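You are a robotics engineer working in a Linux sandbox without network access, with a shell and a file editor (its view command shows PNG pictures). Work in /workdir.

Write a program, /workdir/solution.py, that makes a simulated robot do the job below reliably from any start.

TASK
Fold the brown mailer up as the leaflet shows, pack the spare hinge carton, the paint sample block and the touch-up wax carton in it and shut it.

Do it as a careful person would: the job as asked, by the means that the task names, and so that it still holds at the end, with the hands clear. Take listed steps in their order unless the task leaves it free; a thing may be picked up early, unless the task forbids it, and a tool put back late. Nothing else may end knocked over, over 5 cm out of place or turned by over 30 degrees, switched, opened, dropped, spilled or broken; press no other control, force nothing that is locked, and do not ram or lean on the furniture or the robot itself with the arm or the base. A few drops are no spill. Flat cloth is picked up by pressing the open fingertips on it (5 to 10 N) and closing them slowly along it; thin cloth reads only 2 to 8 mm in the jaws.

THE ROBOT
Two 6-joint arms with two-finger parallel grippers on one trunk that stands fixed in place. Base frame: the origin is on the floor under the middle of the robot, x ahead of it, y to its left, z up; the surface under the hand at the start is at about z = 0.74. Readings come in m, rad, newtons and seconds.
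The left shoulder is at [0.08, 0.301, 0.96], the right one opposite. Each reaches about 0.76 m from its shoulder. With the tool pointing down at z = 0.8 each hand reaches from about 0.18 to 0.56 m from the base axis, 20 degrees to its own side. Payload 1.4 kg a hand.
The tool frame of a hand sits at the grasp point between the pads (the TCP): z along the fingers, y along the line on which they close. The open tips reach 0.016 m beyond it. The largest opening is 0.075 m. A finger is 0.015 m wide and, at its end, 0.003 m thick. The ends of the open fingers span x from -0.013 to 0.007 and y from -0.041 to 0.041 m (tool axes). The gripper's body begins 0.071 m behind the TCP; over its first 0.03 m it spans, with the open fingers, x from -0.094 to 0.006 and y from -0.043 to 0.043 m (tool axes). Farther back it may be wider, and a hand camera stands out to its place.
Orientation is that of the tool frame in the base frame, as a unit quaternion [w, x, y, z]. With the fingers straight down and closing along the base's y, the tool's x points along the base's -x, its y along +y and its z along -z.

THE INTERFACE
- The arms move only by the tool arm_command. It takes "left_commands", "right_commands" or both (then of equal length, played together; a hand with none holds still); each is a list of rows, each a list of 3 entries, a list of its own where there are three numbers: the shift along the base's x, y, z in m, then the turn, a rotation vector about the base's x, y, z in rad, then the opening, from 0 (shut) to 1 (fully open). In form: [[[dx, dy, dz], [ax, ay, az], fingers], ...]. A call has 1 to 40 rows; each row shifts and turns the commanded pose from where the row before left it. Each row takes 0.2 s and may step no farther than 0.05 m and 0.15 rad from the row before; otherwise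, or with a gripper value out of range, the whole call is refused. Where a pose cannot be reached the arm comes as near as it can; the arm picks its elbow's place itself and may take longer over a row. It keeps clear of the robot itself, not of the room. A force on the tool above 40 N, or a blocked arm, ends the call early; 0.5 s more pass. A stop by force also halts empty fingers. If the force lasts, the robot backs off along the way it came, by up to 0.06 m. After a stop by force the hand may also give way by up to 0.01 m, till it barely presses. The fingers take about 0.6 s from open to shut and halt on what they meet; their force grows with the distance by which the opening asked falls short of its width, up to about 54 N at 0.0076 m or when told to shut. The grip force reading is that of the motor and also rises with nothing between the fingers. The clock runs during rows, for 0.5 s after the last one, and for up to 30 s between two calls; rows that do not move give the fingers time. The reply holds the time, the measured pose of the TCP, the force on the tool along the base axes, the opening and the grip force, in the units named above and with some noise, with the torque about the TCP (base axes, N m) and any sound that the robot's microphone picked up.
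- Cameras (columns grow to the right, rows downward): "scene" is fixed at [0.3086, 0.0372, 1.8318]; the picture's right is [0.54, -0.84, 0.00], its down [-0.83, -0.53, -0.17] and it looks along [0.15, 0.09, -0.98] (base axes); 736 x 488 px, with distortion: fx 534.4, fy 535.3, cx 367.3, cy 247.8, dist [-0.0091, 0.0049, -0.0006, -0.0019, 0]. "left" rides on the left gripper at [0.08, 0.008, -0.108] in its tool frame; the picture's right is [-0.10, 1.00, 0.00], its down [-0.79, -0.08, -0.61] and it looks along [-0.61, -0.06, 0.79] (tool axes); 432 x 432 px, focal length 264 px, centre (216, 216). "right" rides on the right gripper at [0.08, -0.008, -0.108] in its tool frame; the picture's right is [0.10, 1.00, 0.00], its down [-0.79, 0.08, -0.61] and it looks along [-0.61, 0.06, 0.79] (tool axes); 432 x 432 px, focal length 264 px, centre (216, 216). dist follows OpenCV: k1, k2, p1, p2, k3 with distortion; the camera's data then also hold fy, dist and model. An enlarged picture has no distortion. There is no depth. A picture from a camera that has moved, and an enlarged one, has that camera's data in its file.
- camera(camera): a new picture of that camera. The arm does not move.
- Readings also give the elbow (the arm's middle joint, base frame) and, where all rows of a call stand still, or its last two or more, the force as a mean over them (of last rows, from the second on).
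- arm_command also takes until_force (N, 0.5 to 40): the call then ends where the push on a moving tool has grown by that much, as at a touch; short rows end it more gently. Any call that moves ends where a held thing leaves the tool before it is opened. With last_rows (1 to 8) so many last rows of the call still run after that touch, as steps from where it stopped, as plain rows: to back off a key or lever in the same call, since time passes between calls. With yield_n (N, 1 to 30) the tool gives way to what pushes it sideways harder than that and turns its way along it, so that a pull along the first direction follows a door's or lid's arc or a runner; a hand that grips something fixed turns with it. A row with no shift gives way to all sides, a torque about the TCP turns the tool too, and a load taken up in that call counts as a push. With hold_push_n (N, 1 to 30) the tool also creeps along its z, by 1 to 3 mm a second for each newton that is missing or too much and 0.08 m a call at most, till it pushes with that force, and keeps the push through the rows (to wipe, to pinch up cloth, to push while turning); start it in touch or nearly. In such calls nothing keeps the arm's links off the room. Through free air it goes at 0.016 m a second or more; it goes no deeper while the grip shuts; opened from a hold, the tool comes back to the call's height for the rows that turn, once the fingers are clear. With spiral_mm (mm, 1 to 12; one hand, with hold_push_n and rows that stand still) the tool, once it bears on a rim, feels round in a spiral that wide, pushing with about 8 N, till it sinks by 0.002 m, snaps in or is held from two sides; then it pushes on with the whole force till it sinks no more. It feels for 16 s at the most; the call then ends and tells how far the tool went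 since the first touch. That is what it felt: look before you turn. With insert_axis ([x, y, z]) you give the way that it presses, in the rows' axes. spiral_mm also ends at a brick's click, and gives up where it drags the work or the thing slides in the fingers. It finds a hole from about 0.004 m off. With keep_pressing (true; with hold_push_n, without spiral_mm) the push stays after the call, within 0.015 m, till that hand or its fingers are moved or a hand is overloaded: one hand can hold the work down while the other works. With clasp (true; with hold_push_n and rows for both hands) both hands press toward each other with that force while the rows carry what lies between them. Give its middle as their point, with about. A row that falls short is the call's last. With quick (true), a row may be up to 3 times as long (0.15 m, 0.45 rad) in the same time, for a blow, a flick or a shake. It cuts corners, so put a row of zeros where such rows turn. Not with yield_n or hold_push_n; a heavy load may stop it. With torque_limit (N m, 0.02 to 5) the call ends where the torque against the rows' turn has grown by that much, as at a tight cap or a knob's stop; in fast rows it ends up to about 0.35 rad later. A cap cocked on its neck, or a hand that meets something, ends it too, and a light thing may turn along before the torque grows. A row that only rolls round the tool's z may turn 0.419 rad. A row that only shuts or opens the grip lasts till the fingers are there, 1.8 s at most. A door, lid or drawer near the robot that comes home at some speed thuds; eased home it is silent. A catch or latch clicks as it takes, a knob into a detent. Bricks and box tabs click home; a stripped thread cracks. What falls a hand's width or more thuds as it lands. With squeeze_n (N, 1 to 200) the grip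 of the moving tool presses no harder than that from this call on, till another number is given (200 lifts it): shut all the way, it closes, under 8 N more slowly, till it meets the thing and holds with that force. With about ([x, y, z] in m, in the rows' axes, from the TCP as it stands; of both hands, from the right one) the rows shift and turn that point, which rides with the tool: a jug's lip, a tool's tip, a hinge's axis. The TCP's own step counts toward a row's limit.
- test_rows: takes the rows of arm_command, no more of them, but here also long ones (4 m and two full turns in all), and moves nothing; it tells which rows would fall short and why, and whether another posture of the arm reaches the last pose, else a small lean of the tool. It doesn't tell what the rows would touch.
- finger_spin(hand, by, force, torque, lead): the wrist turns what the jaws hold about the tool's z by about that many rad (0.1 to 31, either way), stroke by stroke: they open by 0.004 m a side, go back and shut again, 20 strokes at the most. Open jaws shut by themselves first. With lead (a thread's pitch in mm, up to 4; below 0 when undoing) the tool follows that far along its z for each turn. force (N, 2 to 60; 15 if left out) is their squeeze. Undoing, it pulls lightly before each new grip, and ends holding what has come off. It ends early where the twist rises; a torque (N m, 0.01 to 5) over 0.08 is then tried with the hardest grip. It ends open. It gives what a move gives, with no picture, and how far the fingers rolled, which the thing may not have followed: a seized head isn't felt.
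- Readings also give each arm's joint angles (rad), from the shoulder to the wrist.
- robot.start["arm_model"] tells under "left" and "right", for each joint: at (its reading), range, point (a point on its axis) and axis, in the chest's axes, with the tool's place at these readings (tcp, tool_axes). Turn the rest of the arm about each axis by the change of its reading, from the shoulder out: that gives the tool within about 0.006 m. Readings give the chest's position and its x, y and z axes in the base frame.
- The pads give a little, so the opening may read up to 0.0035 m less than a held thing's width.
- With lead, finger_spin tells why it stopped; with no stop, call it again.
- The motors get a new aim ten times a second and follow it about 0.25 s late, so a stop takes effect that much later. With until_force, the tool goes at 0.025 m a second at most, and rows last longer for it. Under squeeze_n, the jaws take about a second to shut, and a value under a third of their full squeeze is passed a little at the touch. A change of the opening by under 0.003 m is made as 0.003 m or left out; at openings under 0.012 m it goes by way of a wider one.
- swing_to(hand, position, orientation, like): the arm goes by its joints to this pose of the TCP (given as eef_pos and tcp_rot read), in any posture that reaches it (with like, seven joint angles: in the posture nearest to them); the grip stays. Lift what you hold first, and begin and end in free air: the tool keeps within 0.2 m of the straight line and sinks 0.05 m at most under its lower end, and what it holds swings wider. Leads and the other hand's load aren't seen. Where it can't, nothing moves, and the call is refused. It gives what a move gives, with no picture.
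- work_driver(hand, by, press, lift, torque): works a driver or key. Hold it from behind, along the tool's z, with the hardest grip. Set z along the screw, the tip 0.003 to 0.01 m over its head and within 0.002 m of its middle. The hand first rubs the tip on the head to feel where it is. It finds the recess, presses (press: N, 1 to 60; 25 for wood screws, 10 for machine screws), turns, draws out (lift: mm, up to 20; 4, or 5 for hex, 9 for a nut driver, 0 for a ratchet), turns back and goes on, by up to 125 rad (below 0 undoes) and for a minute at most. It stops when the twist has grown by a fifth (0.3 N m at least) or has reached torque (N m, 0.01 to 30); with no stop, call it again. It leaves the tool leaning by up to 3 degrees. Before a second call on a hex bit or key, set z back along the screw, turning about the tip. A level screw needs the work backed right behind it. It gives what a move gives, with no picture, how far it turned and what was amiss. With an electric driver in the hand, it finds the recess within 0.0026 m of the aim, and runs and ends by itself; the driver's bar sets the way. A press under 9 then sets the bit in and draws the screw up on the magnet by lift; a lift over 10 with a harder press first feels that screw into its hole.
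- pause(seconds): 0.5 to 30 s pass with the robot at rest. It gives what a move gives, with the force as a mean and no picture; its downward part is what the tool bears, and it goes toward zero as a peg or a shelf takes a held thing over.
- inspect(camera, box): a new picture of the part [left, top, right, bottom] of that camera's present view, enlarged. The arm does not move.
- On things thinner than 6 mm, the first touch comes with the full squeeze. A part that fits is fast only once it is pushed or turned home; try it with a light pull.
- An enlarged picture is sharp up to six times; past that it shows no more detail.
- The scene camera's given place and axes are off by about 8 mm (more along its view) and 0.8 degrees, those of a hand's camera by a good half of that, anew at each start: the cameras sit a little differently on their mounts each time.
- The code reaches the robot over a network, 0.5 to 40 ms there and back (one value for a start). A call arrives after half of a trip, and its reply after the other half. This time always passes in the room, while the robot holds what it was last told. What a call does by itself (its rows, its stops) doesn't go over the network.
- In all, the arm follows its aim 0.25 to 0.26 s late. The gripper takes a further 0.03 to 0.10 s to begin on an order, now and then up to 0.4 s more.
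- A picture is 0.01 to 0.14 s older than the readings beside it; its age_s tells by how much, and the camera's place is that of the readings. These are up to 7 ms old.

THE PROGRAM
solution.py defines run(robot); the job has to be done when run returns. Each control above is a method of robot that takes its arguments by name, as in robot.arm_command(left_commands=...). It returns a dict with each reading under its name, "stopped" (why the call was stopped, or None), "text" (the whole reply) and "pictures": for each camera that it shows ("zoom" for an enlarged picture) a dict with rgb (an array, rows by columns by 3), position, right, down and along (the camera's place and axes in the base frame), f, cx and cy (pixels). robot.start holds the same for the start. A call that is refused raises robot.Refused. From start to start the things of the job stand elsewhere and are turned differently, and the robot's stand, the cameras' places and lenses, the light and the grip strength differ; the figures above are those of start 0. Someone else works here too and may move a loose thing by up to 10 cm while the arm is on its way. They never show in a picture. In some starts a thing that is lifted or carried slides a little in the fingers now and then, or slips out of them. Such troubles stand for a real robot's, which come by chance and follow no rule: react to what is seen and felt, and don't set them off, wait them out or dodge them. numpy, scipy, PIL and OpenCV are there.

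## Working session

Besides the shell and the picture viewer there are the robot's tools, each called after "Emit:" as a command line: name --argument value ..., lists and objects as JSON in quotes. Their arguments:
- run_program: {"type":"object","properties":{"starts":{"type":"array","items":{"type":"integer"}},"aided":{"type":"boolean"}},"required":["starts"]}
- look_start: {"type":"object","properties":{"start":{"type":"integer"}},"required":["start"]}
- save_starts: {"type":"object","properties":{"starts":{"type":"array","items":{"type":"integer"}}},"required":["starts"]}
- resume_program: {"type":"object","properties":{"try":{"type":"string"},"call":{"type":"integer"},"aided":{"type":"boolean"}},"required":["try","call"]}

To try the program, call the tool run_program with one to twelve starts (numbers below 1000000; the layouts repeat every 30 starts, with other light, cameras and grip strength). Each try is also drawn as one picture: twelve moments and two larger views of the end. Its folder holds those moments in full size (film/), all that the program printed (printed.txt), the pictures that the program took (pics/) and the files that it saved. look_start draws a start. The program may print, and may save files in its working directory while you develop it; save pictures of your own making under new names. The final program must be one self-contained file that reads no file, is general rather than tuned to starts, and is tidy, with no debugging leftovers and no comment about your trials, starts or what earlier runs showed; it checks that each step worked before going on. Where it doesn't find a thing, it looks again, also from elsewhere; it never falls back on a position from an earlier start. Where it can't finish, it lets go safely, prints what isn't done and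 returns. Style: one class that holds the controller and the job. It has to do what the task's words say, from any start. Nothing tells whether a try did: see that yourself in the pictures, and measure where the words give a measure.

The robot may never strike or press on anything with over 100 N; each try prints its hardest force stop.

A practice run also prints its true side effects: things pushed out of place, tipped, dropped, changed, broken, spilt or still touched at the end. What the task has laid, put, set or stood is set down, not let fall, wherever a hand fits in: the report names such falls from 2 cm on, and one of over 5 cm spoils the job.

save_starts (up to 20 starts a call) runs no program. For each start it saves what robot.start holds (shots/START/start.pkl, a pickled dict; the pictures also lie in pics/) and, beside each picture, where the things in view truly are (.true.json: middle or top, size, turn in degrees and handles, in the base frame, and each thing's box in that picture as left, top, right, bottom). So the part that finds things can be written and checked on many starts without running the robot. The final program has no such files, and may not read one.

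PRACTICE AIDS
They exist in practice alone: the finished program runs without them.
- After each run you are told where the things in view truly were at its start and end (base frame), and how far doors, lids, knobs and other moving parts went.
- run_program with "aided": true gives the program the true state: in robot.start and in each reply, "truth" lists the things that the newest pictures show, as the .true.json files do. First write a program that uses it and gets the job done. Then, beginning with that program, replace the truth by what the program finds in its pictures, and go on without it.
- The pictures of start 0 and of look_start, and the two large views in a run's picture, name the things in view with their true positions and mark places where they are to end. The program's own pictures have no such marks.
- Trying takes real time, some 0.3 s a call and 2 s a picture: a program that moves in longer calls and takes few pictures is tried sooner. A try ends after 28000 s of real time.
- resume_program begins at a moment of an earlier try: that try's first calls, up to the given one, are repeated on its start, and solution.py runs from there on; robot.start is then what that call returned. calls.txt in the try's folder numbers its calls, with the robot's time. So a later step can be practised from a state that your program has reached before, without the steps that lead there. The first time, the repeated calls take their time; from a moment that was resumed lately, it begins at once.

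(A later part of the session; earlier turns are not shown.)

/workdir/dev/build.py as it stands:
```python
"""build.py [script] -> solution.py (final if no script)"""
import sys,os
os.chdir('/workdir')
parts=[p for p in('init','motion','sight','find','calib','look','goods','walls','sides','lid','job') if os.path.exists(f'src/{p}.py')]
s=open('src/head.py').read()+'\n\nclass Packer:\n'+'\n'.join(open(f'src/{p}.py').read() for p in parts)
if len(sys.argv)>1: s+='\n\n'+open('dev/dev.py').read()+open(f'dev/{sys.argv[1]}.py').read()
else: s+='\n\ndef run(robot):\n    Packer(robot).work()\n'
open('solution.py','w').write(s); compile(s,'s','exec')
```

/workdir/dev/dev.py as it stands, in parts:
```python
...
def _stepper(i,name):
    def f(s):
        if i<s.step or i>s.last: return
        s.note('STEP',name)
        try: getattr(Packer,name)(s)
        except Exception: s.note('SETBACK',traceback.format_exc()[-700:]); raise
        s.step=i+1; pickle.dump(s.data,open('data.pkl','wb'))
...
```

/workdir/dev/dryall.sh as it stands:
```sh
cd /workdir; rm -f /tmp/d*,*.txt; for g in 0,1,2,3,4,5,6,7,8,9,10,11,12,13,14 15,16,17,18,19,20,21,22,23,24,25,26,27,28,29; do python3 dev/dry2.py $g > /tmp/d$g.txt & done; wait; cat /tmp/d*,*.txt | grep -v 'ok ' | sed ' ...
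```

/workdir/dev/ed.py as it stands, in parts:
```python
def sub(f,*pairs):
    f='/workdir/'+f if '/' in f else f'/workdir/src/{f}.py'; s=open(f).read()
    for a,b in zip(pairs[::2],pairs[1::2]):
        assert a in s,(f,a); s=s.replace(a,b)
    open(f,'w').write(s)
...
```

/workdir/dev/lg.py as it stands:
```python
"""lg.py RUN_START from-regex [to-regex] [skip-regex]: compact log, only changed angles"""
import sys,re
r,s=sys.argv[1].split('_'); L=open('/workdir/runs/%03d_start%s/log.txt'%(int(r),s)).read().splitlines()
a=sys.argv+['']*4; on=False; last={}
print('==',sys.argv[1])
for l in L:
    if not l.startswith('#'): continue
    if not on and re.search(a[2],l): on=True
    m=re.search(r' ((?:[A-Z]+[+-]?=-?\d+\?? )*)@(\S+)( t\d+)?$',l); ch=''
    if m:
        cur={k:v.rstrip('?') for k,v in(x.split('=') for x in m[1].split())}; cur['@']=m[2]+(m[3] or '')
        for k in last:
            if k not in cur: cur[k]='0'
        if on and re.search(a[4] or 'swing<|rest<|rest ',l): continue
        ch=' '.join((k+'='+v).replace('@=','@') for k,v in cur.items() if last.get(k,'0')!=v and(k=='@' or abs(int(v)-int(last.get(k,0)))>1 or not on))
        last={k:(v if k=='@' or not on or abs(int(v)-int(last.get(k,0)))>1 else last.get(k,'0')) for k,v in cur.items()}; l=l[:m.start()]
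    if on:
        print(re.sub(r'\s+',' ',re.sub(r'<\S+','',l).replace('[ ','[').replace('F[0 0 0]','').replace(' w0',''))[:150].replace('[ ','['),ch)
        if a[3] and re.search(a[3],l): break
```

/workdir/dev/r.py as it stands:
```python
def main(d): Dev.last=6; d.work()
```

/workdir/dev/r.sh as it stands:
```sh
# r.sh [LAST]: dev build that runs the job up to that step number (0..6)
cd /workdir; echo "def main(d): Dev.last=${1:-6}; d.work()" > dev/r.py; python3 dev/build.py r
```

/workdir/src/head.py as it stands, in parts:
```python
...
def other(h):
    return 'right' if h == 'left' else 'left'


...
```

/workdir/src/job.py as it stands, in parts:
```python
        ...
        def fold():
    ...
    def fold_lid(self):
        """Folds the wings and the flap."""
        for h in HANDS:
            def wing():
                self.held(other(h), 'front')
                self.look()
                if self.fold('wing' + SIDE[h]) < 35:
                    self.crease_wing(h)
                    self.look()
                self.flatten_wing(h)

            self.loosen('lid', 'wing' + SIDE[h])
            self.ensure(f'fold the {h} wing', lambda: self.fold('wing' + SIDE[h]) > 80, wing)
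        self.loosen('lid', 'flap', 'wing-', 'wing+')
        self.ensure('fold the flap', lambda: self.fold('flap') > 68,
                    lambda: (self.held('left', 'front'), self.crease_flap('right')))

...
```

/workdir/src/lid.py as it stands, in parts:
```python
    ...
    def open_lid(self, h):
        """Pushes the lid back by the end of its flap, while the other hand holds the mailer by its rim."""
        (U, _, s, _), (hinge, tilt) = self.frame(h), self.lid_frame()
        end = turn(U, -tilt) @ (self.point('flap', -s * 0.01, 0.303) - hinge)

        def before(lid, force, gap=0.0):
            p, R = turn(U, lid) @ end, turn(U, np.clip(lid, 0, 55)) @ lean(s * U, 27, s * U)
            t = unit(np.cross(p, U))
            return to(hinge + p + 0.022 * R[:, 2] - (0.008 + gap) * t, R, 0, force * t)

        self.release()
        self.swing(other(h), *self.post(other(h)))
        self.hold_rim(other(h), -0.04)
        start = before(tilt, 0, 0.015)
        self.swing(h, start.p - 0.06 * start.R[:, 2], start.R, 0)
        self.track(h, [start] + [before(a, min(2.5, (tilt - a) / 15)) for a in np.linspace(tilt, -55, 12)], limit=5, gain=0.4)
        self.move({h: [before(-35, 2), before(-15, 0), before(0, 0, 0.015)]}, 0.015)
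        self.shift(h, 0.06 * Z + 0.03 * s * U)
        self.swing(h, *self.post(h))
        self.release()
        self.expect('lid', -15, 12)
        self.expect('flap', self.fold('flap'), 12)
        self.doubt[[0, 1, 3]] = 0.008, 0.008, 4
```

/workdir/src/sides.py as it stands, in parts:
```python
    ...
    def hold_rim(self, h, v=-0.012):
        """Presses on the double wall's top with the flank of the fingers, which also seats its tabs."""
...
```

```bash
cd /workdir; python3 dev/lg.py 125_12 'resumed' 'END' | head -110
```

```text
== 125_12
#674 resumed /workdir/runs/122_start12/snaps.pkl 0.0 
#674 STEP shut_lid 
#674 TRY shut the lid 
#674 TRY open the lid again 
#676 hold_rim l e[-6 2 -4]  FW=91 BW=91 L=53 TF=62 FE-=90 BE-=90 W-=105 O-=90 T-=93 I-=86 FE+=90 BE+=90 W+=94 O+=90 T+=93 I+=86 @407,-8/-92
#677 track l e[-2 1 -3]  
#678 track l e[-2 1 -4]  W-=103
#679 hold_rim l e[-2 0 0] F[0 0 -20]  
#681 track r e[0 1 -1]  TF=74
#682 track r e[3 5 6]  
#683 track r e[5 5 10] F[-1 -1 1]  L=40 TF=72 W-=94
#684 track r e[6 2 8] F[0 -1 1]  L=31
#685 track r e[6 0 3] F[0 -1 1]  L=22 TF=74
#686 track r e[7 0 5] F[0 -1 1]  L=12
#687 track r e[6 0 2] F[0 -1 1]  L=3 TF=72
#688 track r e[1 -2 1] F[0 -1 0]  L=-6
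#689 track r e[-2 -2 1] F[0 -1 0]  BW=89 L=-15
#690 track r e[-1 -3 -2] F[0 0 -1]  L=-27
#691 track r e[-6 -4 -8] F[0 0 -1]  L=-36
#692 track r e[-8 -3 -7] F[0 0 -1]  L=-44 TF=69
#693 track r e[-11 -3 -14] F[0 0 -1]  L=-50 TF=59
#694 open_lid r e[0 -2 -3]  L=-8 TF=62
#695 shift r e[5 4 4]  
#697 leave_rim l e[3 -1 3]  
#698 stand_by l e[11 -2 4]  
#701 LOOK0 slr s400 2s 2,0/0.6 I-:90(86) | 
#701 SNAP open the lid again 
#703 track l e[-5 3 -5] w45  
#704 hold_front l e[4 -2 2] F[0 0 -11] w3  @408,-8/-92
#706 track r e[2 1 0] w42  
#707 track r e[-4 -4 -5] w42  
#708 track r e[0 -2 -1] w42  TF=64
#709 track r e[2 0 0] F[0 0 -1] w48  L=-5 TF=78
#710 track r e[0 1 -1] F[0 0 -3] w53  L=-2 TF=100
#711 track r e[0 1 4] F[0 0 -3] w50  L=2 TF=114
#712 track r e[6 0 10] F[1 0 -4] w42  TF=129
#713 track r e[-1 3 -6] F[0 1 -4] w33  L=-3 TF=142
#714 track r e[-12 0 -15] F[0 0 -3] w33  BW=91 L=14
#715 track r e[-8 -2 -10] F[0 0 -2] w33  L=19 @408,-8/-92 t1
#716 track r e[-3 -1 -6] F[0 -1 -1] w33  L=22
#717 leave_front l e[6 -5 6] w35  @411,-10/-95
#719 track r e[-4 -6 -4] F[0 -1 0] w33  L=29 TF=140 @407,-13/-95
#720 track r e[-3 -6 -4] w33  L=38
#721 track r e[0 -5 -4] F[1 0 -1] w33  L=47 @410,-12/-94
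#722 track r e[1 -4 -4] w33  L=54 @411,-11/-94
#723 track r e[4 -4 4] F[-1 0 1] w33  L=56
#724 track r e[5 -2 8] F[-1 0 1] w33  L=58 @411,-10/-94
#725 track r e[3 0 7] F[-1 1 0] w33  L=64 TF=137 @412,-9/-94
#726 track r e[2 1 4] F[0 2 -2] w33  L=66
#727 track r e[1 1 2] F[0 2 -2] w33  L=68 TF=134 @412,-8/-94
#729 LOOK1 sl s149 1s 0,-1/0.4 TF:122(134) I-:90(86) | 
#731 track l e[-1 1 -1]  L=70
#732 track l e[1 0 -1]  
#733 touch_lid l e[-4 2 -6] F[-1 0 -3]  L=75 TF=130 @411,-8/-94
#734 draw_out r e[10 4 8] w32  TF=101 @414,-9/-92
#736 press_lid l e[-1 1 -6] F[-1 0 -3]  L=79 TF=99
#737 press_lid l e[-2 3 -13] F[-1 0 -6]  FW=89 L=89 TF=91 @413,-8/-92
#738 press_lid l e[2 3 -7] F[0 0 -8]  L=91 TF=89
#739 press_lid l e[5 2 -3] F[0 0 -12]  
#740 press_lid l e[3 3 -3] F[0 0 -20]  
#742 press_lid l e[3 1 -3]  
#743 stand_by l e[3 0 -1]  
#746 LOOK2 slr s286 2s 0,-1/0.5 TF:85(89) I-:90(86) | 
#746 SNAP shut the lid 
#749 END 
```

```bash
cd /workdir; cat > /tmp/e.py <<'E'
import sys; sys.path.insert(0,'dev')
from ed import *
sub('lid',"self.hold_rim(other(h), -0.04)","self.hold_rim(other(h), -0.045)")
sub('job',"self.fold('flap') > 68","self.fold('flap') > 58")
sub('dev/dev.py',"        if i<s.step or i>s.last: return\n","        if s.depth: return getattr(Packer,name)(s)\n        if i<s.step or i>s.last: return\n")
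E
python3 /tmp/e.py; sh dev/r.sh; sh dev/dryall.sh
```

```text
30
```

Emit:
run_program --starts '[0,1,5,7,8,14,15,16,17,18]' --aided true

```text
start 0: the program ran to its end; ended at 1236 s after 687 calls; force stops 0; side effects: none; picture: runs/126_start0/film.png
truly, at the start (base frame, m): brown mailer middle [0.43, 0.126, 0.741], turned -92.0 degrees; spare hinge carton middle [0.588, 0.294, 0.75], turned 22.0 degrees; brown mailer inside top [0.434, 0.126, 0.743], turned -92.0 degrees; paint sample block middle [0.302, 0.42, 0.748], turned -84.0 degrees; touch-up wax carton middle [0.298, -0.154, 0.749], turned -122.0 degrees; brown mailer right front ear middle [0.332, 0.002, 0.741], turned to -0.0 degrees (shut 90.0, open 0.0); brown mailer front wall middle [0.336, 0.13, 0.741], turned to 0.0 degrees (shut 90.0, open 0.0); brown mailer right outer wall middle [0.424, -0.01, 0.741], turned to 0.0 degrees (shut 90.0, open 0.0); brown mailer right wall top middle [0.423, -0.045, 0.741], turned to 0.0 degrees (shut 90.0, open 0.0); brown mailer right inner wall middle [0.422, -0.081, 0.741], turned to 0.0 degrees (shut 90.0, open 0.0); brown mailer left front ear middle [0.342, 0.257, 0.741], turned to -0.0 degrees (shut 90.0, open 0.0); brown mailer left wall top middle [0.436, 0.298, 0.741], turned to 0.0 degrees (shut 90.0, open 0.0); brown mailer left inner wall middle [0.438, 0.333, 0.741], turned to 0.0 degrees (shut 90.0, open 0.0); brown mailer left outer wall middle [0.435, 0.262, 0.741], turned to 0.0 degrees (shut 90.0, open 0.0); brown mailer right back ear middle [0.517, -0.005, 0.741], turned to 0.0 degrees (shut 90.0, open 0.0); brown mailer back wall middle [0.524, 0.123, 0.741], turned to -0.0 degrees (shut 90.0, open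 0.0)
truly, at the end (base frame, m): brown mailer middle [0.425, -0.008, 0.741], turned -94.0 degrees
truly, parts that move: brown mailer right front ear turns from 90 (shut) to 0 (open) degrees: -0 at the start, -73.1 to 172 on the way, 89.5 at the end; brown mailer front wall turns from 90 (shut) to 0 (open) degrees: 0 at the start, 0 to 161 on the way, 89.2 at the end; brown mailer right outer wall turns from 90 (shut) to 0 (open) degrees: 0 at the start, 0 to 90.4 on the way, 89.6 at the end; brown mailer right wall top turns from 90 (shut) to 0 (open) degrees: 0 at the start, 0 to 99.5 on the way, 92.9 at the end; brown mailer right inner wall turns from 90 (shut) to 0 (open) degrees: 0 at the start, 0 to 111.7 on the way, 86.5 at the end; brown mailer left front ear turns from 90 (shut) to 0 (open) degrees: -0 at the start, -73.1 to 172 on the way, 89.6 at the end; brown mailer left wall top turns from 90 (shut) to 0 (open) degrees: 0 at the start, 0 to 99.6 on the way, 93.4 at the end; brown mailer left inner wall turns from 90 (shut) to 0 (open) degrees: 0 at the start, 0 to 106.3 on the way, 85.9 at the end
Trying to roll the right side in: row 3 (row 3: the arm would meet the other arm; short by 0.003 m and 0.017 rad)
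The mailer is folded, packed and shut.

start 1: the program ran to its end; ended at 1168 s after 638 calls; force stops 0; side effects: none; picture: runs/126_start1/film.png
truly, at the start (base frame, m): brown mailer middle [0.417, 0.004, 0.741], turned -174.0 degrees; spare hinge carton middle [0.493, 0.23, 0.75], turned 79.0 degrees; brown mailer inside top [0.418, 0.0, 0.743], turned -174.0 degrees; paint sample block middle [0.459, 0.442, 0.748], turned -178.0 degrees; touch-up wax carton middle [0.458, -0.389, 0.749], turned -147.0 degrees; brown mailer right front ear middle [0.281, 0.083, 0.741], turned to -0.0 degrees (shut 90.0, open 0.0); brown mailer front wall middle [0.407, 0.098, 0.741], turned to 0.0 degrees (shut 90.0, open 0.0); brown mailer right back ear middle [0.3, -0.101, 0.741], turned to 0.0 degrees (shut 90.0, open 0.0); brown mailer right wall top middle [0.246, -0.014, 0.741], turned to -0.0 degrees (shut 90.0, open 0.0); brown mailer right outer wall middle [0.282, -0.01, 0.741], turned to -0.0 degrees (shut 90.0, open 0.0); brown mailer right inner wall middle [0.211, -0.018, 0.741], turned to -0.0 degrees (shut 90.0, open 0.0); brown mailer right lid wing middle [0.322, -0.194, 0.741], turned to 0.0 degrees (shut 90.0, open 0.0); brown mailer back wall middle [0.427, -0.089, 0.741], turned to -0.0 degrees (shut 90.0, open 0.0); brown mailer left front ear middle [0.534, 0.11, 0.741], turned to -0.0 degrees (shut 90.0, open 0.0); brown mailer lid middle [0.437, -0.181, 0.741], turned to -0.0 degrees (shut 90.0, open 0.0); brown mailer left outer wall middle [0.553, 0.019, 0.741], turned to 0.0 degrees (shut 90.0, open 0.0)
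truly, at the end (base frame, m): brown mailer middle [0.417, -0.005, 0.741], turned -92.0 degrees
truly, parts that move: brown mailer right front ear turns from 90 (shut) to 0 (open) degrees: -0 at the start, -22.2 to 172 on the way, 89.5 at the end; brown mailer front wall turns from 90 (shut) to 0 (open) degrees: 0 at the start, 0 to 150.6 on the way, 89.2 at the end; brown mailer right back ear turns from 90 (shut) to 0 (open) degrees: 0 at the start, -48.9 to 151.2 on the way, 89.6 at the end; brown mailer right wall top turns from 90 (shut) to 0 (open) degrees: -0 at the start, -0.2 to 99.5 on the way, 92.8 at the end; brown mailer right outer wall turns from 90 (shut) to 0 (open) degrees: -0 at the start, -0 to 90.4 on the way, 89.6 at the end; brown mailer right inner wall turns from 90 (shut) to 0 (open) degrees: -0 at the start, -0.1 to 112.8 on the way, 86.6 at the end; brown mailer right lid wing turns from 90 (shut) to 0 (open) degrees: 0 at the start, -1 to 172 on the way, 93.9 at the end; brown mailer back wall turns from 90 (shut) to 0 (open) degrees: -0 at the start, -0 to 153.6 on the way, 91.2 at the end
The mailer is folded, packed and shut.

start 5: the program ran to its end; ended at 1191 s after 656 calls; force stops 0; side effects: none; picture: runs/126_start5/film.png
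truly, at the start (base frame, m): brown mailer middle [0.478, 0.059, 0.741], turned -143.0 degrees; spare hinge carton middle [0.595, 0.427, 0.75], turned -115.0 degrees; brown mailer inside top [0.48, 0.055, 0.743], turned -143.0 degrees; paint sample block middle [0.421, 0.439, 0.748], turned -76.0 degrees; touch-up wax carton middle [0.393, -0.182, 0.749], turned -56.0 degrees; brown mailer right inner wall middle [0.313, -0.067, 0.741], turned to 0.0 degrees (shut 90.0, open 0.0); brown mailer right wall top middle [0.341, -0.045, 0.741], turned to 0.0 degrees (shut 90.0, open 0.0); brown mailer right outer wall middle [0.369, -0.024, 0.741], turned to 0.0 degrees (shut 90.0, open 0.0); brown mailer right front ear middle [0.32, 0.055, 0.741], turned to -0.0 degrees (shut 90.0, open 0.0); brown mailer front wall middle [0.421, 0.133, 0.741], turned to 0.0 degrees (shut 90.0, open 0.0); brown mailer right back ear middle [0.432, -0.092, 0.741], turned to 0.0 degrees (shut 90.0, open 0.0); brown mailer left front ear middle [0.523, 0.209, 0.741], turned to -0.0 degrees (shut 90.0, open 0.0); brown mailer right lid wing middle [0.498, -0.161, 0.741], turned to 0.0 degrees (shut 90.0, open 0.0); brown mailer back wall middle [0.535, -0.016, 0.741], turned to -0.0 degrees (shut 90.0, open 0.0); brown mailer left outer wall middle [0.586, 0.141, 0.741], turned to 0.0 degrees (shut 90.0, open 0.0); brown mailer left wall top middle [0.615, 0.162, 0.741], turned to 0.0 degrees (shut 90.0, open 0.0)
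truly, at the end (base frame, m): brown mailer middle [0.416, 0.006, 0.741], turned -89.0 degrees
truly, parts that move: brown mailer right inner wall turns from 90 (shut) to 0 (open) degrees: 0 at the start, 0 to 104 on the way, 86.4 at the end; brown mailer right wall top turns from 90 (shut) to 0 (open) degrees: 0 at the start, 0 to 99.3 on the way, 92.9 at the end; brown mailer right outer wall turns from 90 (shut) to 0 (open) degrees: 0 at the start, 0 to 90.4 on the way, 89.6 at the end; brown mailer right front ear turns from 90 (shut) to 0 (open) degrees: -0 at the start, -73 to 172 on the way, 89.5 at the end; brown mailer front wall turns from 90 (shut) to 0 (open) degrees: 0 at the start, 0 to 161 on the way, 89.2 at the end; brown mailer right back ear turns from 90 (shut) to 0 (open) degrees: 0 at the start, -39.6 to 160 on the way, 89.6 at the end; brown mailer left front ear turns from 90 (shut) to 0 (open) degrees: -0 at the start, -73 to 172 on the way, 89.5 at the end; brown mailer right lid wing turns from 90 (shut) to 0 (open) degrees: 0 at the start, -2.5 to 172 on the way, 93.7 at the end
Trying to lay the blank straight: row 20 (row 20: the arm can't take that pose from this posture; short by 0.007 m and 0.017 rad)
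The mailer is folded, packed and shut.

start 7: the program ran to its end; ended at 1225 s after 675 calls; force stops 0; side effects: none; picture: runs/126_start7/film.png
truly, at the start (base frame, m): brown mailer middle [0.407, -0.081, 0.741], turned 144.0 degrees; spare hinge carton middle [0.469, 0.294, 0.75], turned 81.0 degrees; brown mailer inside top [0.405, -0.084, 0.743], turned 144.0 degrees; paint sample block middle [0.297, 0.293, 0.748], turned 91.0 degrees; touch-up wax carton middle [0.405, -0.455, 0.749], turned -51.0 degrees; brown mailer right front ear middle [0.36, 0.07, 0.741], turned to -0.0 degrees (shut 90.0, open 0.0); brown mailer right wall top middle [0.269, 0.021, 0.741], turned to 0.0 degrees (shut 90.0, open 0.0); brown mailer right inner wall middle [0.24, 0.042, 0.741], turned to 0.0 degrees (shut 90.0, open 0.0); brown mailer right outer wall middle [0.298, 0.0, 0.741], turned to 0.0 degrees (shut 90.0, open 0.0); brown mailer front wall middle [0.463, -0.005, 0.741], turned to 0.0 degrees (shut 90.0, open 0.0); brown mailer right back ear middle [0.25, -0.08, 0.741], turned to 0.0 degrees (shut 90.0, open 0.0); brown mailer right lid wing middle [0.202, -0.162, 0.741], turned to 0.0 degrees (shut 90.0, open 0.0); brown mailer back wall middle [0.351, -0.156, 0.741], turned to -0.0 degrees (shut 90.0, open 0.0); brown mailer lid middle [0.296, -0.231, 0.741], turned to -0.0 degrees (shut 90.0, open 0.0); brown mailer tuck flap middle [0.244, -0.302, 0.741], turned to -0.0 degrees (shut 90.0, open 0.0); brown mailer left lid wing middle [0.389, -0.3, 0.741], turned to 0.0 degrees (shut 90.0, open 0.0)
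truly, at the end (base frame, m): brown mailer middle [0.411, 0.004, 0.741], turned -88.0 degrees
truly, parts that move: brown mailer right front ear turns from 90 (shut) to 0 (open) degrees: -0 at the start, -59.5 to 172 on the way, 89.5 at the end; brown mailer right wall top turns from 90 (shut) to 0 (open) degrees: 0 at the start, -0.1 to 99.2 on the way, 92.9 at the end; brown mailer right inner wall turns from 90 (shut) to 0 (open) degrees: 0 at the start, 0 to 103.1 on the way, 86.5 at the end; brown mailer right outer wall turns from 90 (shut) to 0 (open) degrees: 0 at the start, 0 to 90.4 on the way, 89.6 at the end; brown mailer front wall turns from 90 (shut) to 0 (open) degrees: 0 at the start, 0 to 157.2 on the way, 89.2 at the end; brown mailer right back ear turns from 90 (shut) to 0 (open) degrees: 0 at the start, -48.4 to 157.4 on the way, 89.6 at the end; brown mailer right lid wing turns from 90 (shut) to 0 (open) degrees: 0 at the start, -1.3 to 172 on the way, 93.4 at the end; brown mailer back wall turns from 90 (shut) to 0 (open) degrees: -0 at the start, -0 to 153.3 on the way, 91.2 at the end
Setback at the long walls: unsupported operand type(s) for -: 'NoneType' and 'float'
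The mailer is folded, packed and shut.

start 8: the program ran to its end; ended at 1163 s after 663 calls; force stops 0; side effects: none; picture: runs/126_start8/film.png
truly, at the start (base frame, m): brown mailer middle [0.385, 0.059, 0.741], turned -68.0 degrees; spare hinge carton middle [0.565, 0.406, 0.75], turned -94.0 degrees; brown mailer inside top [0.389, 0.061, 0.743], turned -68.0 degrees; paint sample block middle [0.316, 0.417, 0.748], turned -14.0 degrees; touch-up wax carton middle [0.31, -0.405, 0.749], turned 121.0 degrees; brown mailer front wall middle [0.298, 0.024, 0.741], turned to 0.0 degrees (shut 90.0, open 0.0); brown mailer right front ear middle [0.347, -0.094, 0.741], turned to -0.0 degrees (shut 90.0, open 0.0); brown mailer left inner wall middle [0.307, 0.251, 0.741], turned to 0.0 degrees (shut 90.0, open 0.0); brown mailer left wall top middle [0.32, 0.219, 0.741], turned to 0.0 degrees (shut 90.0, open 0.0); brown mailer right outer wall middle [0.436, -0.066, 0.741], turned to 0.0 degrees (shut 90.0, open 0.0); brown mailer left front ear middle [0.251, 0.143, 0.741], turned to -0.0 degrees (shut 90.0, open 0.0); brown mailer left outer wall middle [0.334, 0.185, 0.741], turned to 0.0 degrees (shut 90.0, open 0.0); brown mailer right wall top middle [0.45, -0.1, 0.741], turned to 0.0 degrees (shut 90.0, open 0.0); brown mailer left back ear middle [0.423, 0.212, 0.741], turned to 0.0 degrees (shut 90.0, open 0.0); brown mailer right inner wall middle [0.463, -0.132, 0.741], turned to 0.0 degrees (shut 90.0, open 0.0); brown mailer back wall middle [0.472, 0.095, 0.741], turned to -0.0 degrees (shut 90.0, open 0.0)
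truly, at the end (base frame, m): 
truly, parts that move: brown mailer front wall turns from 90 (shut) to 0 (open) degrees: 0 at the start, 0 to 151.4 on the way, 89.2 at the end; brown mailer right front ear turns from 90 (shut) to 0 (open) degrees: -0 at the start, -23.5 to 172 on the way, 89.5 at the end; brown mailer left inner wall turns from 90 (shut) to 0 (open) degrees: 0 at the start, 0 to 102.2 on the way, 86.4 at the end; brown mailer left wall top turns from 90 (shut) to 0 (open) degrees: 0 at the start, 0 to 99.5 on the way, 93 at the end; brown mailer right outer wall turns from 90 (shut) to 0 (open) degrees: 0 at the start, 0 to 90.4 on the way, 89.6 at the end; brown mailer left front ear turns from 90 (shut) to 0 (open) degrees: -0 at the start, -40.3 to 172 on the way, 89.5 at the end; brown mailer left outer wall turns from 90 (shut) to 0 (open) degrees: 0 at the start, 0 to 90.4 on the way, 89.6 at the end; brown mailer right wall top turns from 90 (shut) to 0 (open) degrees: 0 at the start, 0 to 99.3 on the way, 93.6 at the end
The mailer is folded, packed and shut.

start 14: the program ran to its end; ended at 1076 s after 611 calls; force stops 0; side effects: none; picture: runs/126_start14/film.png
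truly, at the start (base frame, m): brown mailer middle [0.484, 0.06, 0.741], turned 41.0 degrees; spare hinge carton middle [0.25, 0.332, 0.75], turned -33.0 degrees; brown mailer inside top [0.481, 0.063, 0.743], turned 41.0 degrees; paint sample block middle [0.314, 0.427, 0.748], turned -17.0 degrees; touch-up wax carton middle [0.425, -0.241, 0.749], turned 65.0 degrees; brown mailer tuck flap middle [0.302, 0.267, 0.741], turned to -0.0 degrees (shut 90.0, open 0.0); brown mailer lid middle [0.361, 0.2, 0.741], turned to -0.0 degrees (shut 90.0, open 0.0); brown mailer right lid wing middle [0.448, 0.278, 0.741], turned to 0.0 degrees (shut 90.0, open 0.0); brown mailer left lid wing middle [0.273, 0.124, 0.741], turned to 0.0 degrees (shut 90.0, open 0.0); brown mailer back wall middle [0.422, 0.131, 0.741], turned to -0.0 degrees (shut 90.0, open 0.0); brown mailer right back ear middle [0.519, 0.214, 0.741], turned to 0.0 degrees (shut 90.0, open 0.0); brown mailer left back ear middle [0.327, 0.046, 0.741], turned to 0.0 degrees (shut 90.0, open 0.0); brown mailer right outer wall middle [0.586, 0.15, 0.741], turned to 0.0 degrees (shut 90.0, open 0.0); brown mailer right wall top middle [0.613, 0.173, 0.741], turned to 0.0 degrees (shut 90.0, open 0.0); brown mailer left inner wall middle [0.328, -0.076, 0.741], turned to 0.0 degrees (shut 90.0, open 0.0); brown mailer left outer wall middle [0.382, -0.03, 0.741], turned to 0.0 degrees (shut 90.0, open 0.0)
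truly, at the end (base frame, m): brown mailer middle [0.409, -0.012, 0.741], turned -92.0 degrees; spare hinge carton middle [0.412, -0.07, 0.753], turned -2.0 degrees; brown mailer inside top [0.413, -0.013, 0.743], turned -92.0 degrees; paint sample block middle [0.413, 0.042, 0.751], turned -2.0 degrees; touch-up wax carton middle [0.411, -0.018, 0.752], turned -2.0 degrees
truly, parts that move: brown mailer tuck flap turns from 90 (shut) to 0 (open) degrees: -0 at the start, -0.8 to 123.6 on the way, 63 at the end; brown mailer lid turns from 90 (shut) to 0 (open) degrees: -0 at the start, -42.2 to 37.4 on the way, -13.6 at the end; brown mailer right lid wing turns from 90 (shut) to 0 (open) degrees: 0 at the start, -1.3 to 172 on the way, 77.4 at the end; brown mailer left lid wing turns from 90 (shut) to 0 (open) degrees: 0 at the start, -0.4 to 172 on the way, 94.4 at the end; brown mailer back wall turns from 90 (shut) to 0 (open) degrees: -0 at the start, -0 to 149.1 on the way, 90.5 at the end; brown mailer right back ear turns from 90 (shut) to 0 (open) degrees: 0 at the start, -32.1 to 154.5 on the way, 89.6 at the end; brown mailer left back ear turns from 90 (shut) to 0 (open) degrees: 0 at the start, -32.1 to 157.7 on the way, 89.6 at the end; brown mailer right outer wall turns from 90 (shut) to 0 (open) degrees: 0 at the start, 0 to 90.4 on the way, 89.6 at the end
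Trying to fold the flap: stopped in row 2 (right hand): the arm was blocked; the commanded pose is now the measured one
The mailer is folded, packed and shut.

start 15: the program ran to its end; ended at 1293 s after 712 calls; force stops 0; side effects: none; picture: runs/126_start15/film.png
truly, at the start (base frame, m): brown mailer middle [0.461, 0.022, 0.741], turned 139.0 degrees; spare hinge carton middle [0.542, 0.225, 0.75], turned -120.0 degrees; brown mailer inside top [0.458, 0.019, 0.743], turned 139.0 degrees; paint sample block middle [0.346, 0.295, 0.748], turned 95.0 degrees; touch-up wax carton middle [0.344, -0.33, 0.749], turned -18.0 degrees; brown mailer lid middle [0.338, -0.118, 0.741], turned to 0.0 degrees (shut 90.0, open 0.0); brown mailer right wall top middle [0.332, 0.136, 0.741], turned to 0.0 degrees (shut 90.0, open 0.0); brown mailer right outer wall middle [0.359, 0.112, 0.741], turned to 0.0 degrees (shut 90.0, open 0.0); brown mailer right inner wall middle [0.305, 0.159, 0.741], turned to 0.0 degrees (shut 90.0, open 0.0); brown mailer right front ear middle [0.426, 0.176, 0.741], turned to -0.0 degrees (shut 90.0, open 0.0); brown mailer tuck flap middle [0.279, -0.184, 0.741], turned to -0.0 degrees (shut 90.0, open 0.0); brown mailer right lid wing middle [0.25, -0.042, 0.741], turned to 0.0 degrees (shut 90.0, open 0.0); brown mailer back wall middle [0.399, -0.048, 0.741], turned to -0.0 degrees (shut 90.0, open 0.0); brown mailer right back ear middle [0.304, 0.037, 0.741], turned to 0.0 degrees (shut 90.0, open 0.0); brown mailer left lid wing middle [0.425, -0.195, 0.741], turned to 0.0 degrees (shut 90.0, open 0.0); brown mailer front wall middle [0.523, 0.093, 0.741], turned to 0.0 degrees (shut 90.0, open 0.0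)
truly, at the end (base frame, m): brown mailer middle [0.412, -0.015, 0.741], turned -92.0 degrees
truly, parts that move: brown mailer lid turns from 90 (shut) to 0 (open) degrees: 0 at the start, -50.3 to 91.1 on the way, 91 at the end; brown mailer right wall top turns from 90 (shut) to 0 (open) degrees: 0 at the start, -0.2 to 99.1 on the way, 93 at the end; brown mailer right outer wall turns from 90 (shut) to 0 (open) degrees: 0 at the start, 0 to 90.4 on the way, 89.6 at the end; brown mailer right inner wall turns from 90 (shut) to 0 (open) degrees: 0 at the start, -0.1 to 105.5 on the way, 86.4 at the end; brown mailer right front ear turns from 90 (shut) to 0 (open) degrees: -0 at the start, -59.8 to 172 on the way, 89.5 at the end; brown mailer tuck flap turns from 90 (shut) to 0 (open) degrees: -0 at the start, -0 to 141.6 on the way, 88.6 at the end; brown mailer right lid wing turns from 90 (shut) to 0 (open) degrees: 0 at the start, -1.4 to 172 on the way, 94 at the end; brown mailer back wall turns from 90 (shut) to 0 (open) degrees: -0 at the start, -0 to 152.4 on the way, 91.2 at the end
The mailer is folded, packed and shut.

start 16: the program ran to its end; ended at 1308 s after 766 calls; force stops 0; side effects: none; picture: runs/126_start16/film.png
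truly, at the start (base frame, m): brown mailer middle [0.429, -0.071, 0.741], turned 0.0 degrees; spare hinge carton middle [0.408, 0.501, 0.75], turned -63.0 degrees; brown mailer inside top [0.429, -0.067, 0.743], turned 0.0 degrees; paint sample block middle [0.252, 0.528, 0.748], turned -93.0 degrees; touch-up wax carton middle [0.399, -0.301, 0.749], turned 15.0 degrees; brown mailer left wall top middle [0.257, -0.071, 0.741], turned to 0.0 degrees (shut 90.0, open 0.0); brown mailer left outer wall middle [0.293, -0.071, 0.741], turned to 0.0 degrees (shut 90.0, open 0.0); brown mailer left inner wall middle [0.222, -0.071, 0.741], turned to 0.0 degrees (shut 90.0, open 0.0); brown mailer left back ear middle [0.301, 0.021, 0.741], turned to 0.0 degrees (shut 90.0, open 0.0); brown mailer left front ear middle [0.302, -0.164, 0.741], turned to -0.0 degrees (shut 90.0, open 0.0); brown mailer back wall middle [0.429, 0.023, 0.741], turned to -0.0 degrees (shut 90.0, open 0.0); brown mailer left lid wing middle [0.312, 0.116, 0.741], turned to 0.0 degrees (shut 90.0, open 0.0); brown mailer front wall middle [0.429, -0.165, 0.741], turned to 0.0 degrees (shut 90.0, open 0.0); brown mailer lid middle [0.429, 0.115, 0.741], turned to -0.0 degrees (shut 90.0, open 0.0); brown mailer right outer wall middle [0.565, -0.071, 0.741], turned to 0.0 degrees (shut 90.0, open 0.0); brown mailer right back ear middle [0.556, 0.022, 0.741], turned to 0.0 degrees (shut 90.0, open 0.0)
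truly, at the end (base frame, m): brown mailer middle [0.408, 0.003, 0.741], turned -88.0 degrees; spare hinge carton middle [0.408, 0.501, 0.75], turned -63.0 degrees; brown mailer inside top [0.412, 0.004, 0.743], turned -88.0 degrees; paint sample block middle [0.252, 0.528, 0.748], turned -93.0 degrees; touch-up wax carton middle [0.396, -0.438, 0.749], turned -24.0 degrees
truly, parts that move: brown mailer left wall top turns from 90 (shut) to 0 (open) degrees: 0 at the start, 0 to 99.8 on the way, 58.6 at the end; brown mailer left outer wall turns from 90 (shut) to 0 (open) degrees: 0 at the start, 0 to 90.4 on the way, 51.4 at the end; brown mailer left inner wall turns from 90 (shut) to 0 (open) degrees: 0 at the start, 0 to 50.1 on the way, 26.7 at the end; brown mailer left back ear turns from 90 (shut) to 0 (open) degrees: 0 at the start, -33 to 152.8 on the way, 89.4 at the end; brown mailer left front ear turns from 90 (shut) to 0 (open) degrees: -0 at the start, -56.1 to 172 on the way, 89.4 at the end; brown mailer back wall turns from 90 (shut) to 0 (open) degrees: -0 at the start, -0 to 149.3 on the way, 88.9 at the end; brown mailer left lid wing turns from 90 (shut) to 0 (open) degrees: 0 at the start, 0 to 0 on the way, -0 at the end; brown mailer front wall turns from 90 (shut) to 0 (open) degrees: 0 at the start, 0 to 156 on the way, 88.4 at the end
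Trying to roll the right side in: row 2 (row 2: the arm would meet the other arm; short by 0.036 m and 0.105 rad)
Trying to roll the left side in: row 2 (row 2: the arm would meet the other arm; short by 0.045 m and 0.122 rad)
Trying to roll the left side in: row 2 (row 2: the arm would meet the other arm; short by 0.019 m and 0.052 rad)
Trying to roll the left side in: row 2 (row 2: the arm would meet the other arm; short by 0.019 m and 0.052 rad)
Trying to roll the left side in: row 2 (row 2: the arm would meet the other arm; short by 0.012 m and 0.035 rad)
Setback at the side walls: could not roll the left side in
Trying to roll the left side in: row 2 (row 2: the arm would meet the other arm; short by 0.012 m and 0.035 rad)
Trying to roll the left side in: row 2 (row 2: the arm would meet the other arm; short by 0.012 m and 0.035 rad)
Trying to roll the left side in: row 2 (row 2: the arm would meet the other arm; short by 0.02 m and 0.052 rad)
Trying to roll the left side in: row 2 (row 2: the arm would meet the other arm; short by 0.018 m and 0.052 rad)
Setback at the side walls: could not roll the left side in
Trying to roll the left side in: row 2 (row 2: the arm would meet the other arm; short by 0.026 m and 0.07 rad)
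Trying to roll the left side in: row 2 (row 2: the arm would meet the other arm; short by 0.02 m and 0.052 rad)
Trying to roll the left side in: row 2 (row 2: the arm would meet the other arm; short by 0.023 m and 0.07 rad)
Trying to roll the left side in: row 2 (row 2: the arm would meet the other arm; short by 0.009 m and 0.035 rad)
Setback at the side walls: could not roll the left side in
Not done: the side walls, packing, the wings and the flap, shutting the lid

start 17: the program ran to its end; ended at 1190 s after 664 calls; force stops 0; side effects: none; picture: runs/126_start17/film.png
truly, at the start (base frame, m): brown mailer middle [0.549, -0.004, 0.741], turned 72.0 degrees; spare hinge carton middle [0.451, 0.402, 0.75], turned -102.0 degrees; brown mailer inside top [0.545, -0.003, 0.743], turned 72.0 degrees; paint sample block middle [0.58, 0.297, 0.748], turned -12.0 degrees; touch-up wax carton middle [0.481, -0.341, 0.749], turned 101.0 degrees; brown mailer left inner wall middle [0.486, -0.202, 0.741], turned to 0.0 degrees (shut 90.0, open 0.0); brown mailer left wall top middle [0.496, -0.168, 0.741], turned to 0.0 degrees (shut 90.0, open 0.0); brown mailer left outer wall middle [0.508, -0.134, 0.741], turned to 0.0 degrees (shut 90.0, open 0.0)
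truly, at the end (base frame, m): brown mailer middle [0.408, -0.003, 0.741], turned -88.0 degrees
truly, parts that move: brown mailer left inner wall turns from 90 (shut) to 0 (open) degrees: 0 at the start, 0 to 113.6 on the way, 86.5 at the end; brown mailer left wall top turns from 90 (shut) to 0 (open) degrees: 0 at the start, -0.1 to 99.3 on the way, 92.9 at the end; brown mailer left outer wall turns from 90 (shut) to 0 (open) degrees: 0 at the start, -1.4 to 90.4 on the way, 89.6 at the end; brown mailer back wall turns from 90 (shut) to 0 (open) degrees: -0 at the start, -0 to 155.3 on the way, 91.2 at the end; brown mailer right back ear turns from 90 (shut) to 0 (open) degrees: 0 at the start, -55.6 to 166.8 on the way, 89.6 at the end; brown mailer right outer wall turns from 90 (shut) to 0 (open) degrees: 0 at the start, 0 to 90.4 on the way, 89.6 at the end; brown mailer front wall turns from 90 (shut) to 0 (open) degrees: 0 at the start, 0 to 157.8 on the way, 89.2 at the end; brown mailer lid turns from 90 (shut) to 0 (open) degrees: -0 at the start, -52.5 to 91.1 on the way, 91 at the end
The mailer is folded, packed and shut.

start 18: the program ran to its end; ended at 1224 s after 691 calls; force stops 0; side effects: none; picture: runs/126_start18/film.png
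truly, at the start (base frame, m): brown mailer middle [0.344, 0.107, 0.741], turned -106.0 degrees; spare hinge carton middle [0.386, 0.389, 0.75], turned 146.0 degrees; brown mailer inside top [0.348, 0.106, 0.743], turned -106.0 degrees; paint sample block middle [0.28, 0.402, 0.748], turned 106.0 degrees; touch-up wax carton middle [0.294, -0.227, 0.749], turned 66.0 degrees; brown mailer right outer wall middle [0.306, -0.023, 0.741], turned to 0.0 degrees (shut 90.0, open 0.0); brown mailer right front ear middle [0.219, 0.011, 0.741], turned to -0.0 degrees (shut 90.0, open 0.0); brown mailer right wall top middle [0.296, -0.057, 0.741], turned to 0.0 degrees (shut 90.0, open 0.0); brown mailer left inner wall middle [0.403, 0.306, 0.741], turned to 0.0 degrees (shut 90.0, open 0.0); brown mailer right inner wall middle [0.286, -0.091, 0.741], turned to 0.0 degrees (shut 90.0, open 0.0); brown mailer left wall top middle [0.393, 0.272, 0.741], turned to 0.0 degrees (shut 90.0, open 0.0); brown mailer left front ear middle [0.291, 0.256, 0.741], turned to -0.0 degrees (shut 90.0, open 0.0); brown mailer left outer wall middle [0.383, 0.238, 0.741], turned to 0.0 degrees (shut 90.0, open 0.0); brown mailer front wall middle [0.254, 0.134, 0.741], turned to 0.0 degrees (shut 90.0, open 0.0); brown mailer right back ear middle [0.397, -0.041, 0.741], turned to 0.0 degrees (shut 90.0, open 0.0); brown mailer back wall middle [0.435, 0.081, 0.741], turned to -0.0 degrees (shut 90.0, open 0.0)
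truly, at the end (base frame, m): brown mailer middle [0.426, 0.0, 0.741], turned -92.0 degrees
truly, parts that move: brown mailer right outer wall turns from 90 (shut) to 0 (open) degrees: 0 at the start, 0 to 90.4 on the way, 89.6 at the end; brown mailer right front ear turns from 90 (shut) to 0 (open) degrees: -0 at the start, -26.2 to 172 on the way, 89.5 at the end; brown mailer right wall top turns from 90 (shut) to 0 (open) degrees: 0 at the start, -0.1 to 99 on the way, 92.6 at the end; brown mailer left inner wall turns from 90 (shut) to 0 (open) degrees: 0 at the start, 0 to 106.6 on the way, 86.5 at the end; brown mailer right inner wall turns from 90 (shut) to 0 (open) degrees: 0 at the start, -0.1 to 111.9 on the way, 86.7 at the end; brown mailer left wall top turns from 90 (shut) to 0 (open) degrees: 0 at the start, 0 to 99.4 on the way, 92.9 at the end; brown mailer left front ear turns from 90 (shut) to 0 (open) degrees: -0 at the start, -39.9 to 172 on the way, 89.5 at the end; brown mailer left outer wall turns from 90 (shut) to 0 (open) degrees: 0 at the start, 0 to 90.4 on the way, 89.6 at the end
Trying to pack the touch-up wax carton: stopped in row 7 (right hand): the held thing left the tool; the commanded pose is now the measured one
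The mailer is folded, packed and shut.
```

```bash
cd /workdir; python3 dev/sum.py 126
```

```text
== 126_start0
SQUARED 88.3 88.0 [87.9 88.6] ; #372 TROUBLE roll the right side in row 3 (row 3: the arm would meet the other arm; short by 0.003 m and 0.017 send<move<move<shift<leave_base<release<roll ; SQUARED 88.3 87.2 [87.9 87.7] ; #666 LOOK38 sl s118 2,0/0.5 TF:117(137) ; #687 END FW=89 BW=91 L=91 TF=89 FE-=90 BE-=90 W-=94 O-=90 T-=93 I-=86 FE+=90 BE+=90 W+=94 O+=90 T+=93 I+=86 @425,-8/-94
  again: {'lay the blank straight': 4, 'roll the right side in': 2}  [27 76] (([52, 2]), -1)  [-79 -30] (([-55, 4]), -1)  [-16 9] (([-2, 2]), 0)
== 126_start1
SQUARED 87.7 86.6 [87.7 86.9] ; #638 END FW=89 BW=91 L=91 TF=89 FE-=90 BE-=90 W-=94 O-=90 T-=93 I-=86 FE+=90 BE+=90 W+=94 O+=90 T+=93 I+=87 @417,-5/-92
  again: {'lay the blank straight': 5}  [32 80] (([55, 1]), 1)  [-75 -26] (([-52, 3]), 0)  [-10 15] (([5, 2]), 1)
== 126_start5
#103 TROUBLE lay the blank straight row 20 (row 20: the arm can't take that pose from this posture; short by 0 send<move<move<swing<slide_blank<<lambda> ; SQUARED 88.0 88.4 [87.9 88.6] ; #656 END FW=89 BW=91 L=91 TF=89 FE-=90 BE-=90 W-=93 O-=90 T-=94 I-=86 FE+=90 BE+=90 W+=94 O+=90 T+=93 I+=86 @416,6/-89
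  again: {'lay the blank straight': 7}  [30 80] (([55, 0]), 0)  [-78 -29] (([-54, 1]), 0)  [-9 16] (([2, 3]), 0)
== 126_start7
#146 TROUBLE lay the blank straight unsupported operand type(s) for -: 'NoneType' and 'float' joint_path<rest< joint_path<rest<slide_blank<<lambda> ; #146 TROUBLE fold the long walls unsupported operand type(s) for -: 'NoneType' and 'float' joint_path<rest<sli joint_path<rest<slide_blank<<lambda><act<attempt<attempt<ens ; #146 SETBACK aight', lambda: self.lies_at(*pose, slack), lambda: self.slide_blank(*pose), 14) 14) ; SQUARED 87.3 86.6 [87.7 86.9] ; #654 LOOK43 sl s117 0,0/-0.0 TF:117(141) ; #675 END FW=89 BW=91 L=91 TF=89 FE-=90 BE-=90 W-=91 O-=90 T-=93 I-=86 FE+=90 BE+=90 W+=93 O+=90 T+=93 I+=86 @411,4/-88
  again: {'fold the long walls': 2, 'lay the blank straight': 7}  [30 80] (([53, 0]), 1)  [-76 -27] (([-53, 4]), -1)  [-9 17] (([0, 3]), 0)
== 126_start8
SQUARED 87.9 88.5 [87.5 88.9] ; #663 END FW=89 BW=91 L=91 TF=89 FE-=90 BE-=90 W-=94 O-=90 T-=93 I-=86 FE+=90 BE+=90 W+=94 O+=90 T+=94 I+=86 @422,3/-87
  again: {'set the spare hinge carton aside': 2, 'lay the blank straight': 3}  [28 76] (([52, 2]), 1)  [-78 -29] (([-55, 5]), -1)  [-13 12] (([2, 4]), 0)
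== 126_start14
SQUARED 88.4 86.6 [88.1 87.1] ; #417 LOOK23 sl s216 0,1/-0.5 FW:91(88) ; #595 STOP stopped in row 2 (right hand): the arm was blocked; the commanded pose is now the measured one [0.50 -1.398] ; #595 TROUBLE fold the flap stopped in row 2 (right hand): the arm was blocked; the commanded pose is now the m send<move<move<track<crease_flap<<lambda> ; #611 END FW=90 BW=90 L=-14 TF=63 FE-=90 BE-=90 W-=94 O-=90 T-=93 I-=86 FE+=90 BE+=90 W+=77 O+=90 T+=93 I+=86 @409,-12/-92
  again: {'set the spare hinge carton aside': 2, 'lay the blank straight': 3}  [33 83] (([57, 5]), 0)  [-78 -29] (([-54, 2]), 0)  [-5 21] (([6, 2]), 1)
== 126_start15
SQUARED 87.7 86.4 [87.5 86.8] ; #691 LOOK41 sl s126 0,0/0.1 TF:122(139) ; #712 END FW=89 BW=91 L=91 TF=89 FE-=90 BE-=90 W-=92 O-=90 T-=93 I-=86 FE+=90 BE+=90 W+=94 O+=90 T+=93 I+=86 @412,-15/-92
  again: {'set the touch-up wax carton aside': 2, 'lay the blank straight': 7, 'pack the paint sample block': 2}  [31 79] (([56, 4]), 0)  [-76 -27] (([-53, 4]), -1)  [-7 18] (([2, 2]), -1)
== 126_start16
SQUARED 88.1 86.8 [87.6 86.8] ; #313 TROUBLE roll the right side in row 2 (row 2: the arm would meet the other arm; short by 0.036 m and 0.105 send<move<move<shift<leave_base<release<roll ; SQUARED 87.6 86.8 [87.6 86.4] ; #393 TROUBLE roll the left side in row 2 (row 2: the arm would meet the other arm; short by 0.045 m and 0.122  send<move<move<shift<leave_base<release<roll ; #420 TROUBLE roll the left side in row 2 (row 2: the arm would meet the other arm; short by 0.019 m and 0.052  send<move<move<shift<leave_base<release<roll ; #447 TROUBLE roll the left side in row 2 (row 2: the arm would meet the other arm; short by 0.019 m and 0.052  send<move<move<shift<leave_base<release<roll ; #482 TROUBLE roll the left side in row 2 (row 2: the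 arm would meet the other arm; short by 0.012 m and 0.035  send<move<move<shift<leave_base<release<roll ; #498 SETBACK Traceback (most recent call last): last): ; #524 TROUBLE roll the left side in row 2 (row 2: the arm would meet the other arm; short by 0.012 m and 0.035  send<move<move<shift<leave_base<release<roll ; #551 TROUBLE roll the left side in row 2 (row 2: the arm would meet the other arm; short by 0.012 m and 0.035  send<move<move<shift<leave_base<release<roll ; #578 TROUBLE roll the left side in row 2 (row 2: the arm would meet the other arm; short by 0.02 m and 0.052 r send<move<move<shift<leave_base<release<roll ; #605 TROUBLE roll the left side in row 2 (row 2: the arm would meet the other arm; short by 0.018 m and 0.052  send<move<move<shift<leave_base<release<roll ; #621 SETBACK Traceback (most recent call last): last): ; #647 TROUBLE roll the left side in row 2 (row 2: the arm would meet the other arm; short by 0.026 m and 0.07 r send<move<move<shift<leave_base<release<roll ; #766 END FW=88 BW=89 FE-=89 BE-=89 O-=51 T-=59 I-=27 FE+=90 BE+=90 O+=90 T+=94 I+=86 @408,3/-88
  again: {'turn the mailer': 4, 'roll the right side in': 2, 'roll the left side in': 12}
== 126_start17
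#242 LOOK13 s s52 1,0/0.3 ; #250 LOOK14 s s88 0,0/0.3 L:-9(-1) ; SQUARED 88.1 86.1 [87.8 85.6] ; #643 LOOK37 sl s117 0,0/0.2 TF:119(138) ; #664 END FW=89 BW=91 L=91 TF=89 FE-=90 BE-=90 W-=94 O-=90 T-=93 I-=86 FE+=90 BE+=90 W+=93 O+=90 T+=93 I+=86 @408,-3/-88
  again: {'lay the blank straight': 5}  [29 78] (([54, 6]), 1)  [-76 -27] (([-51, 1]), 0)  [-14 12] (([1, 3]), 1)
== 126_start18
SQUARED 88.0 85.8 [87.5 86.6] ; #495 TROUBLE pack the touch-up wax carton stopped in row 7 (right hand): the held thing left the tool; the com send<move<move<bring<pack<<lambda> ; #669 LOOK36 sl s122 2,1/0.3 TF:118(138) ; #691 END FW=89 BW=91 L=91 TF=89 FE-=90 BE-=90 W-=94 O-=90 T-=93 I-=86 FE+=90 BE+=90 W+=94 O+=90 T+=93 I+=87 @426,0/-92
  again: {'lay the blank straight': 3, 'pack the touch-up wax carton': 2}  [30 78] (([55, -2]), -1)  [-76 -27] (([-51, 1]), -2)  [-8 18] (([3, 2]), 1)
```

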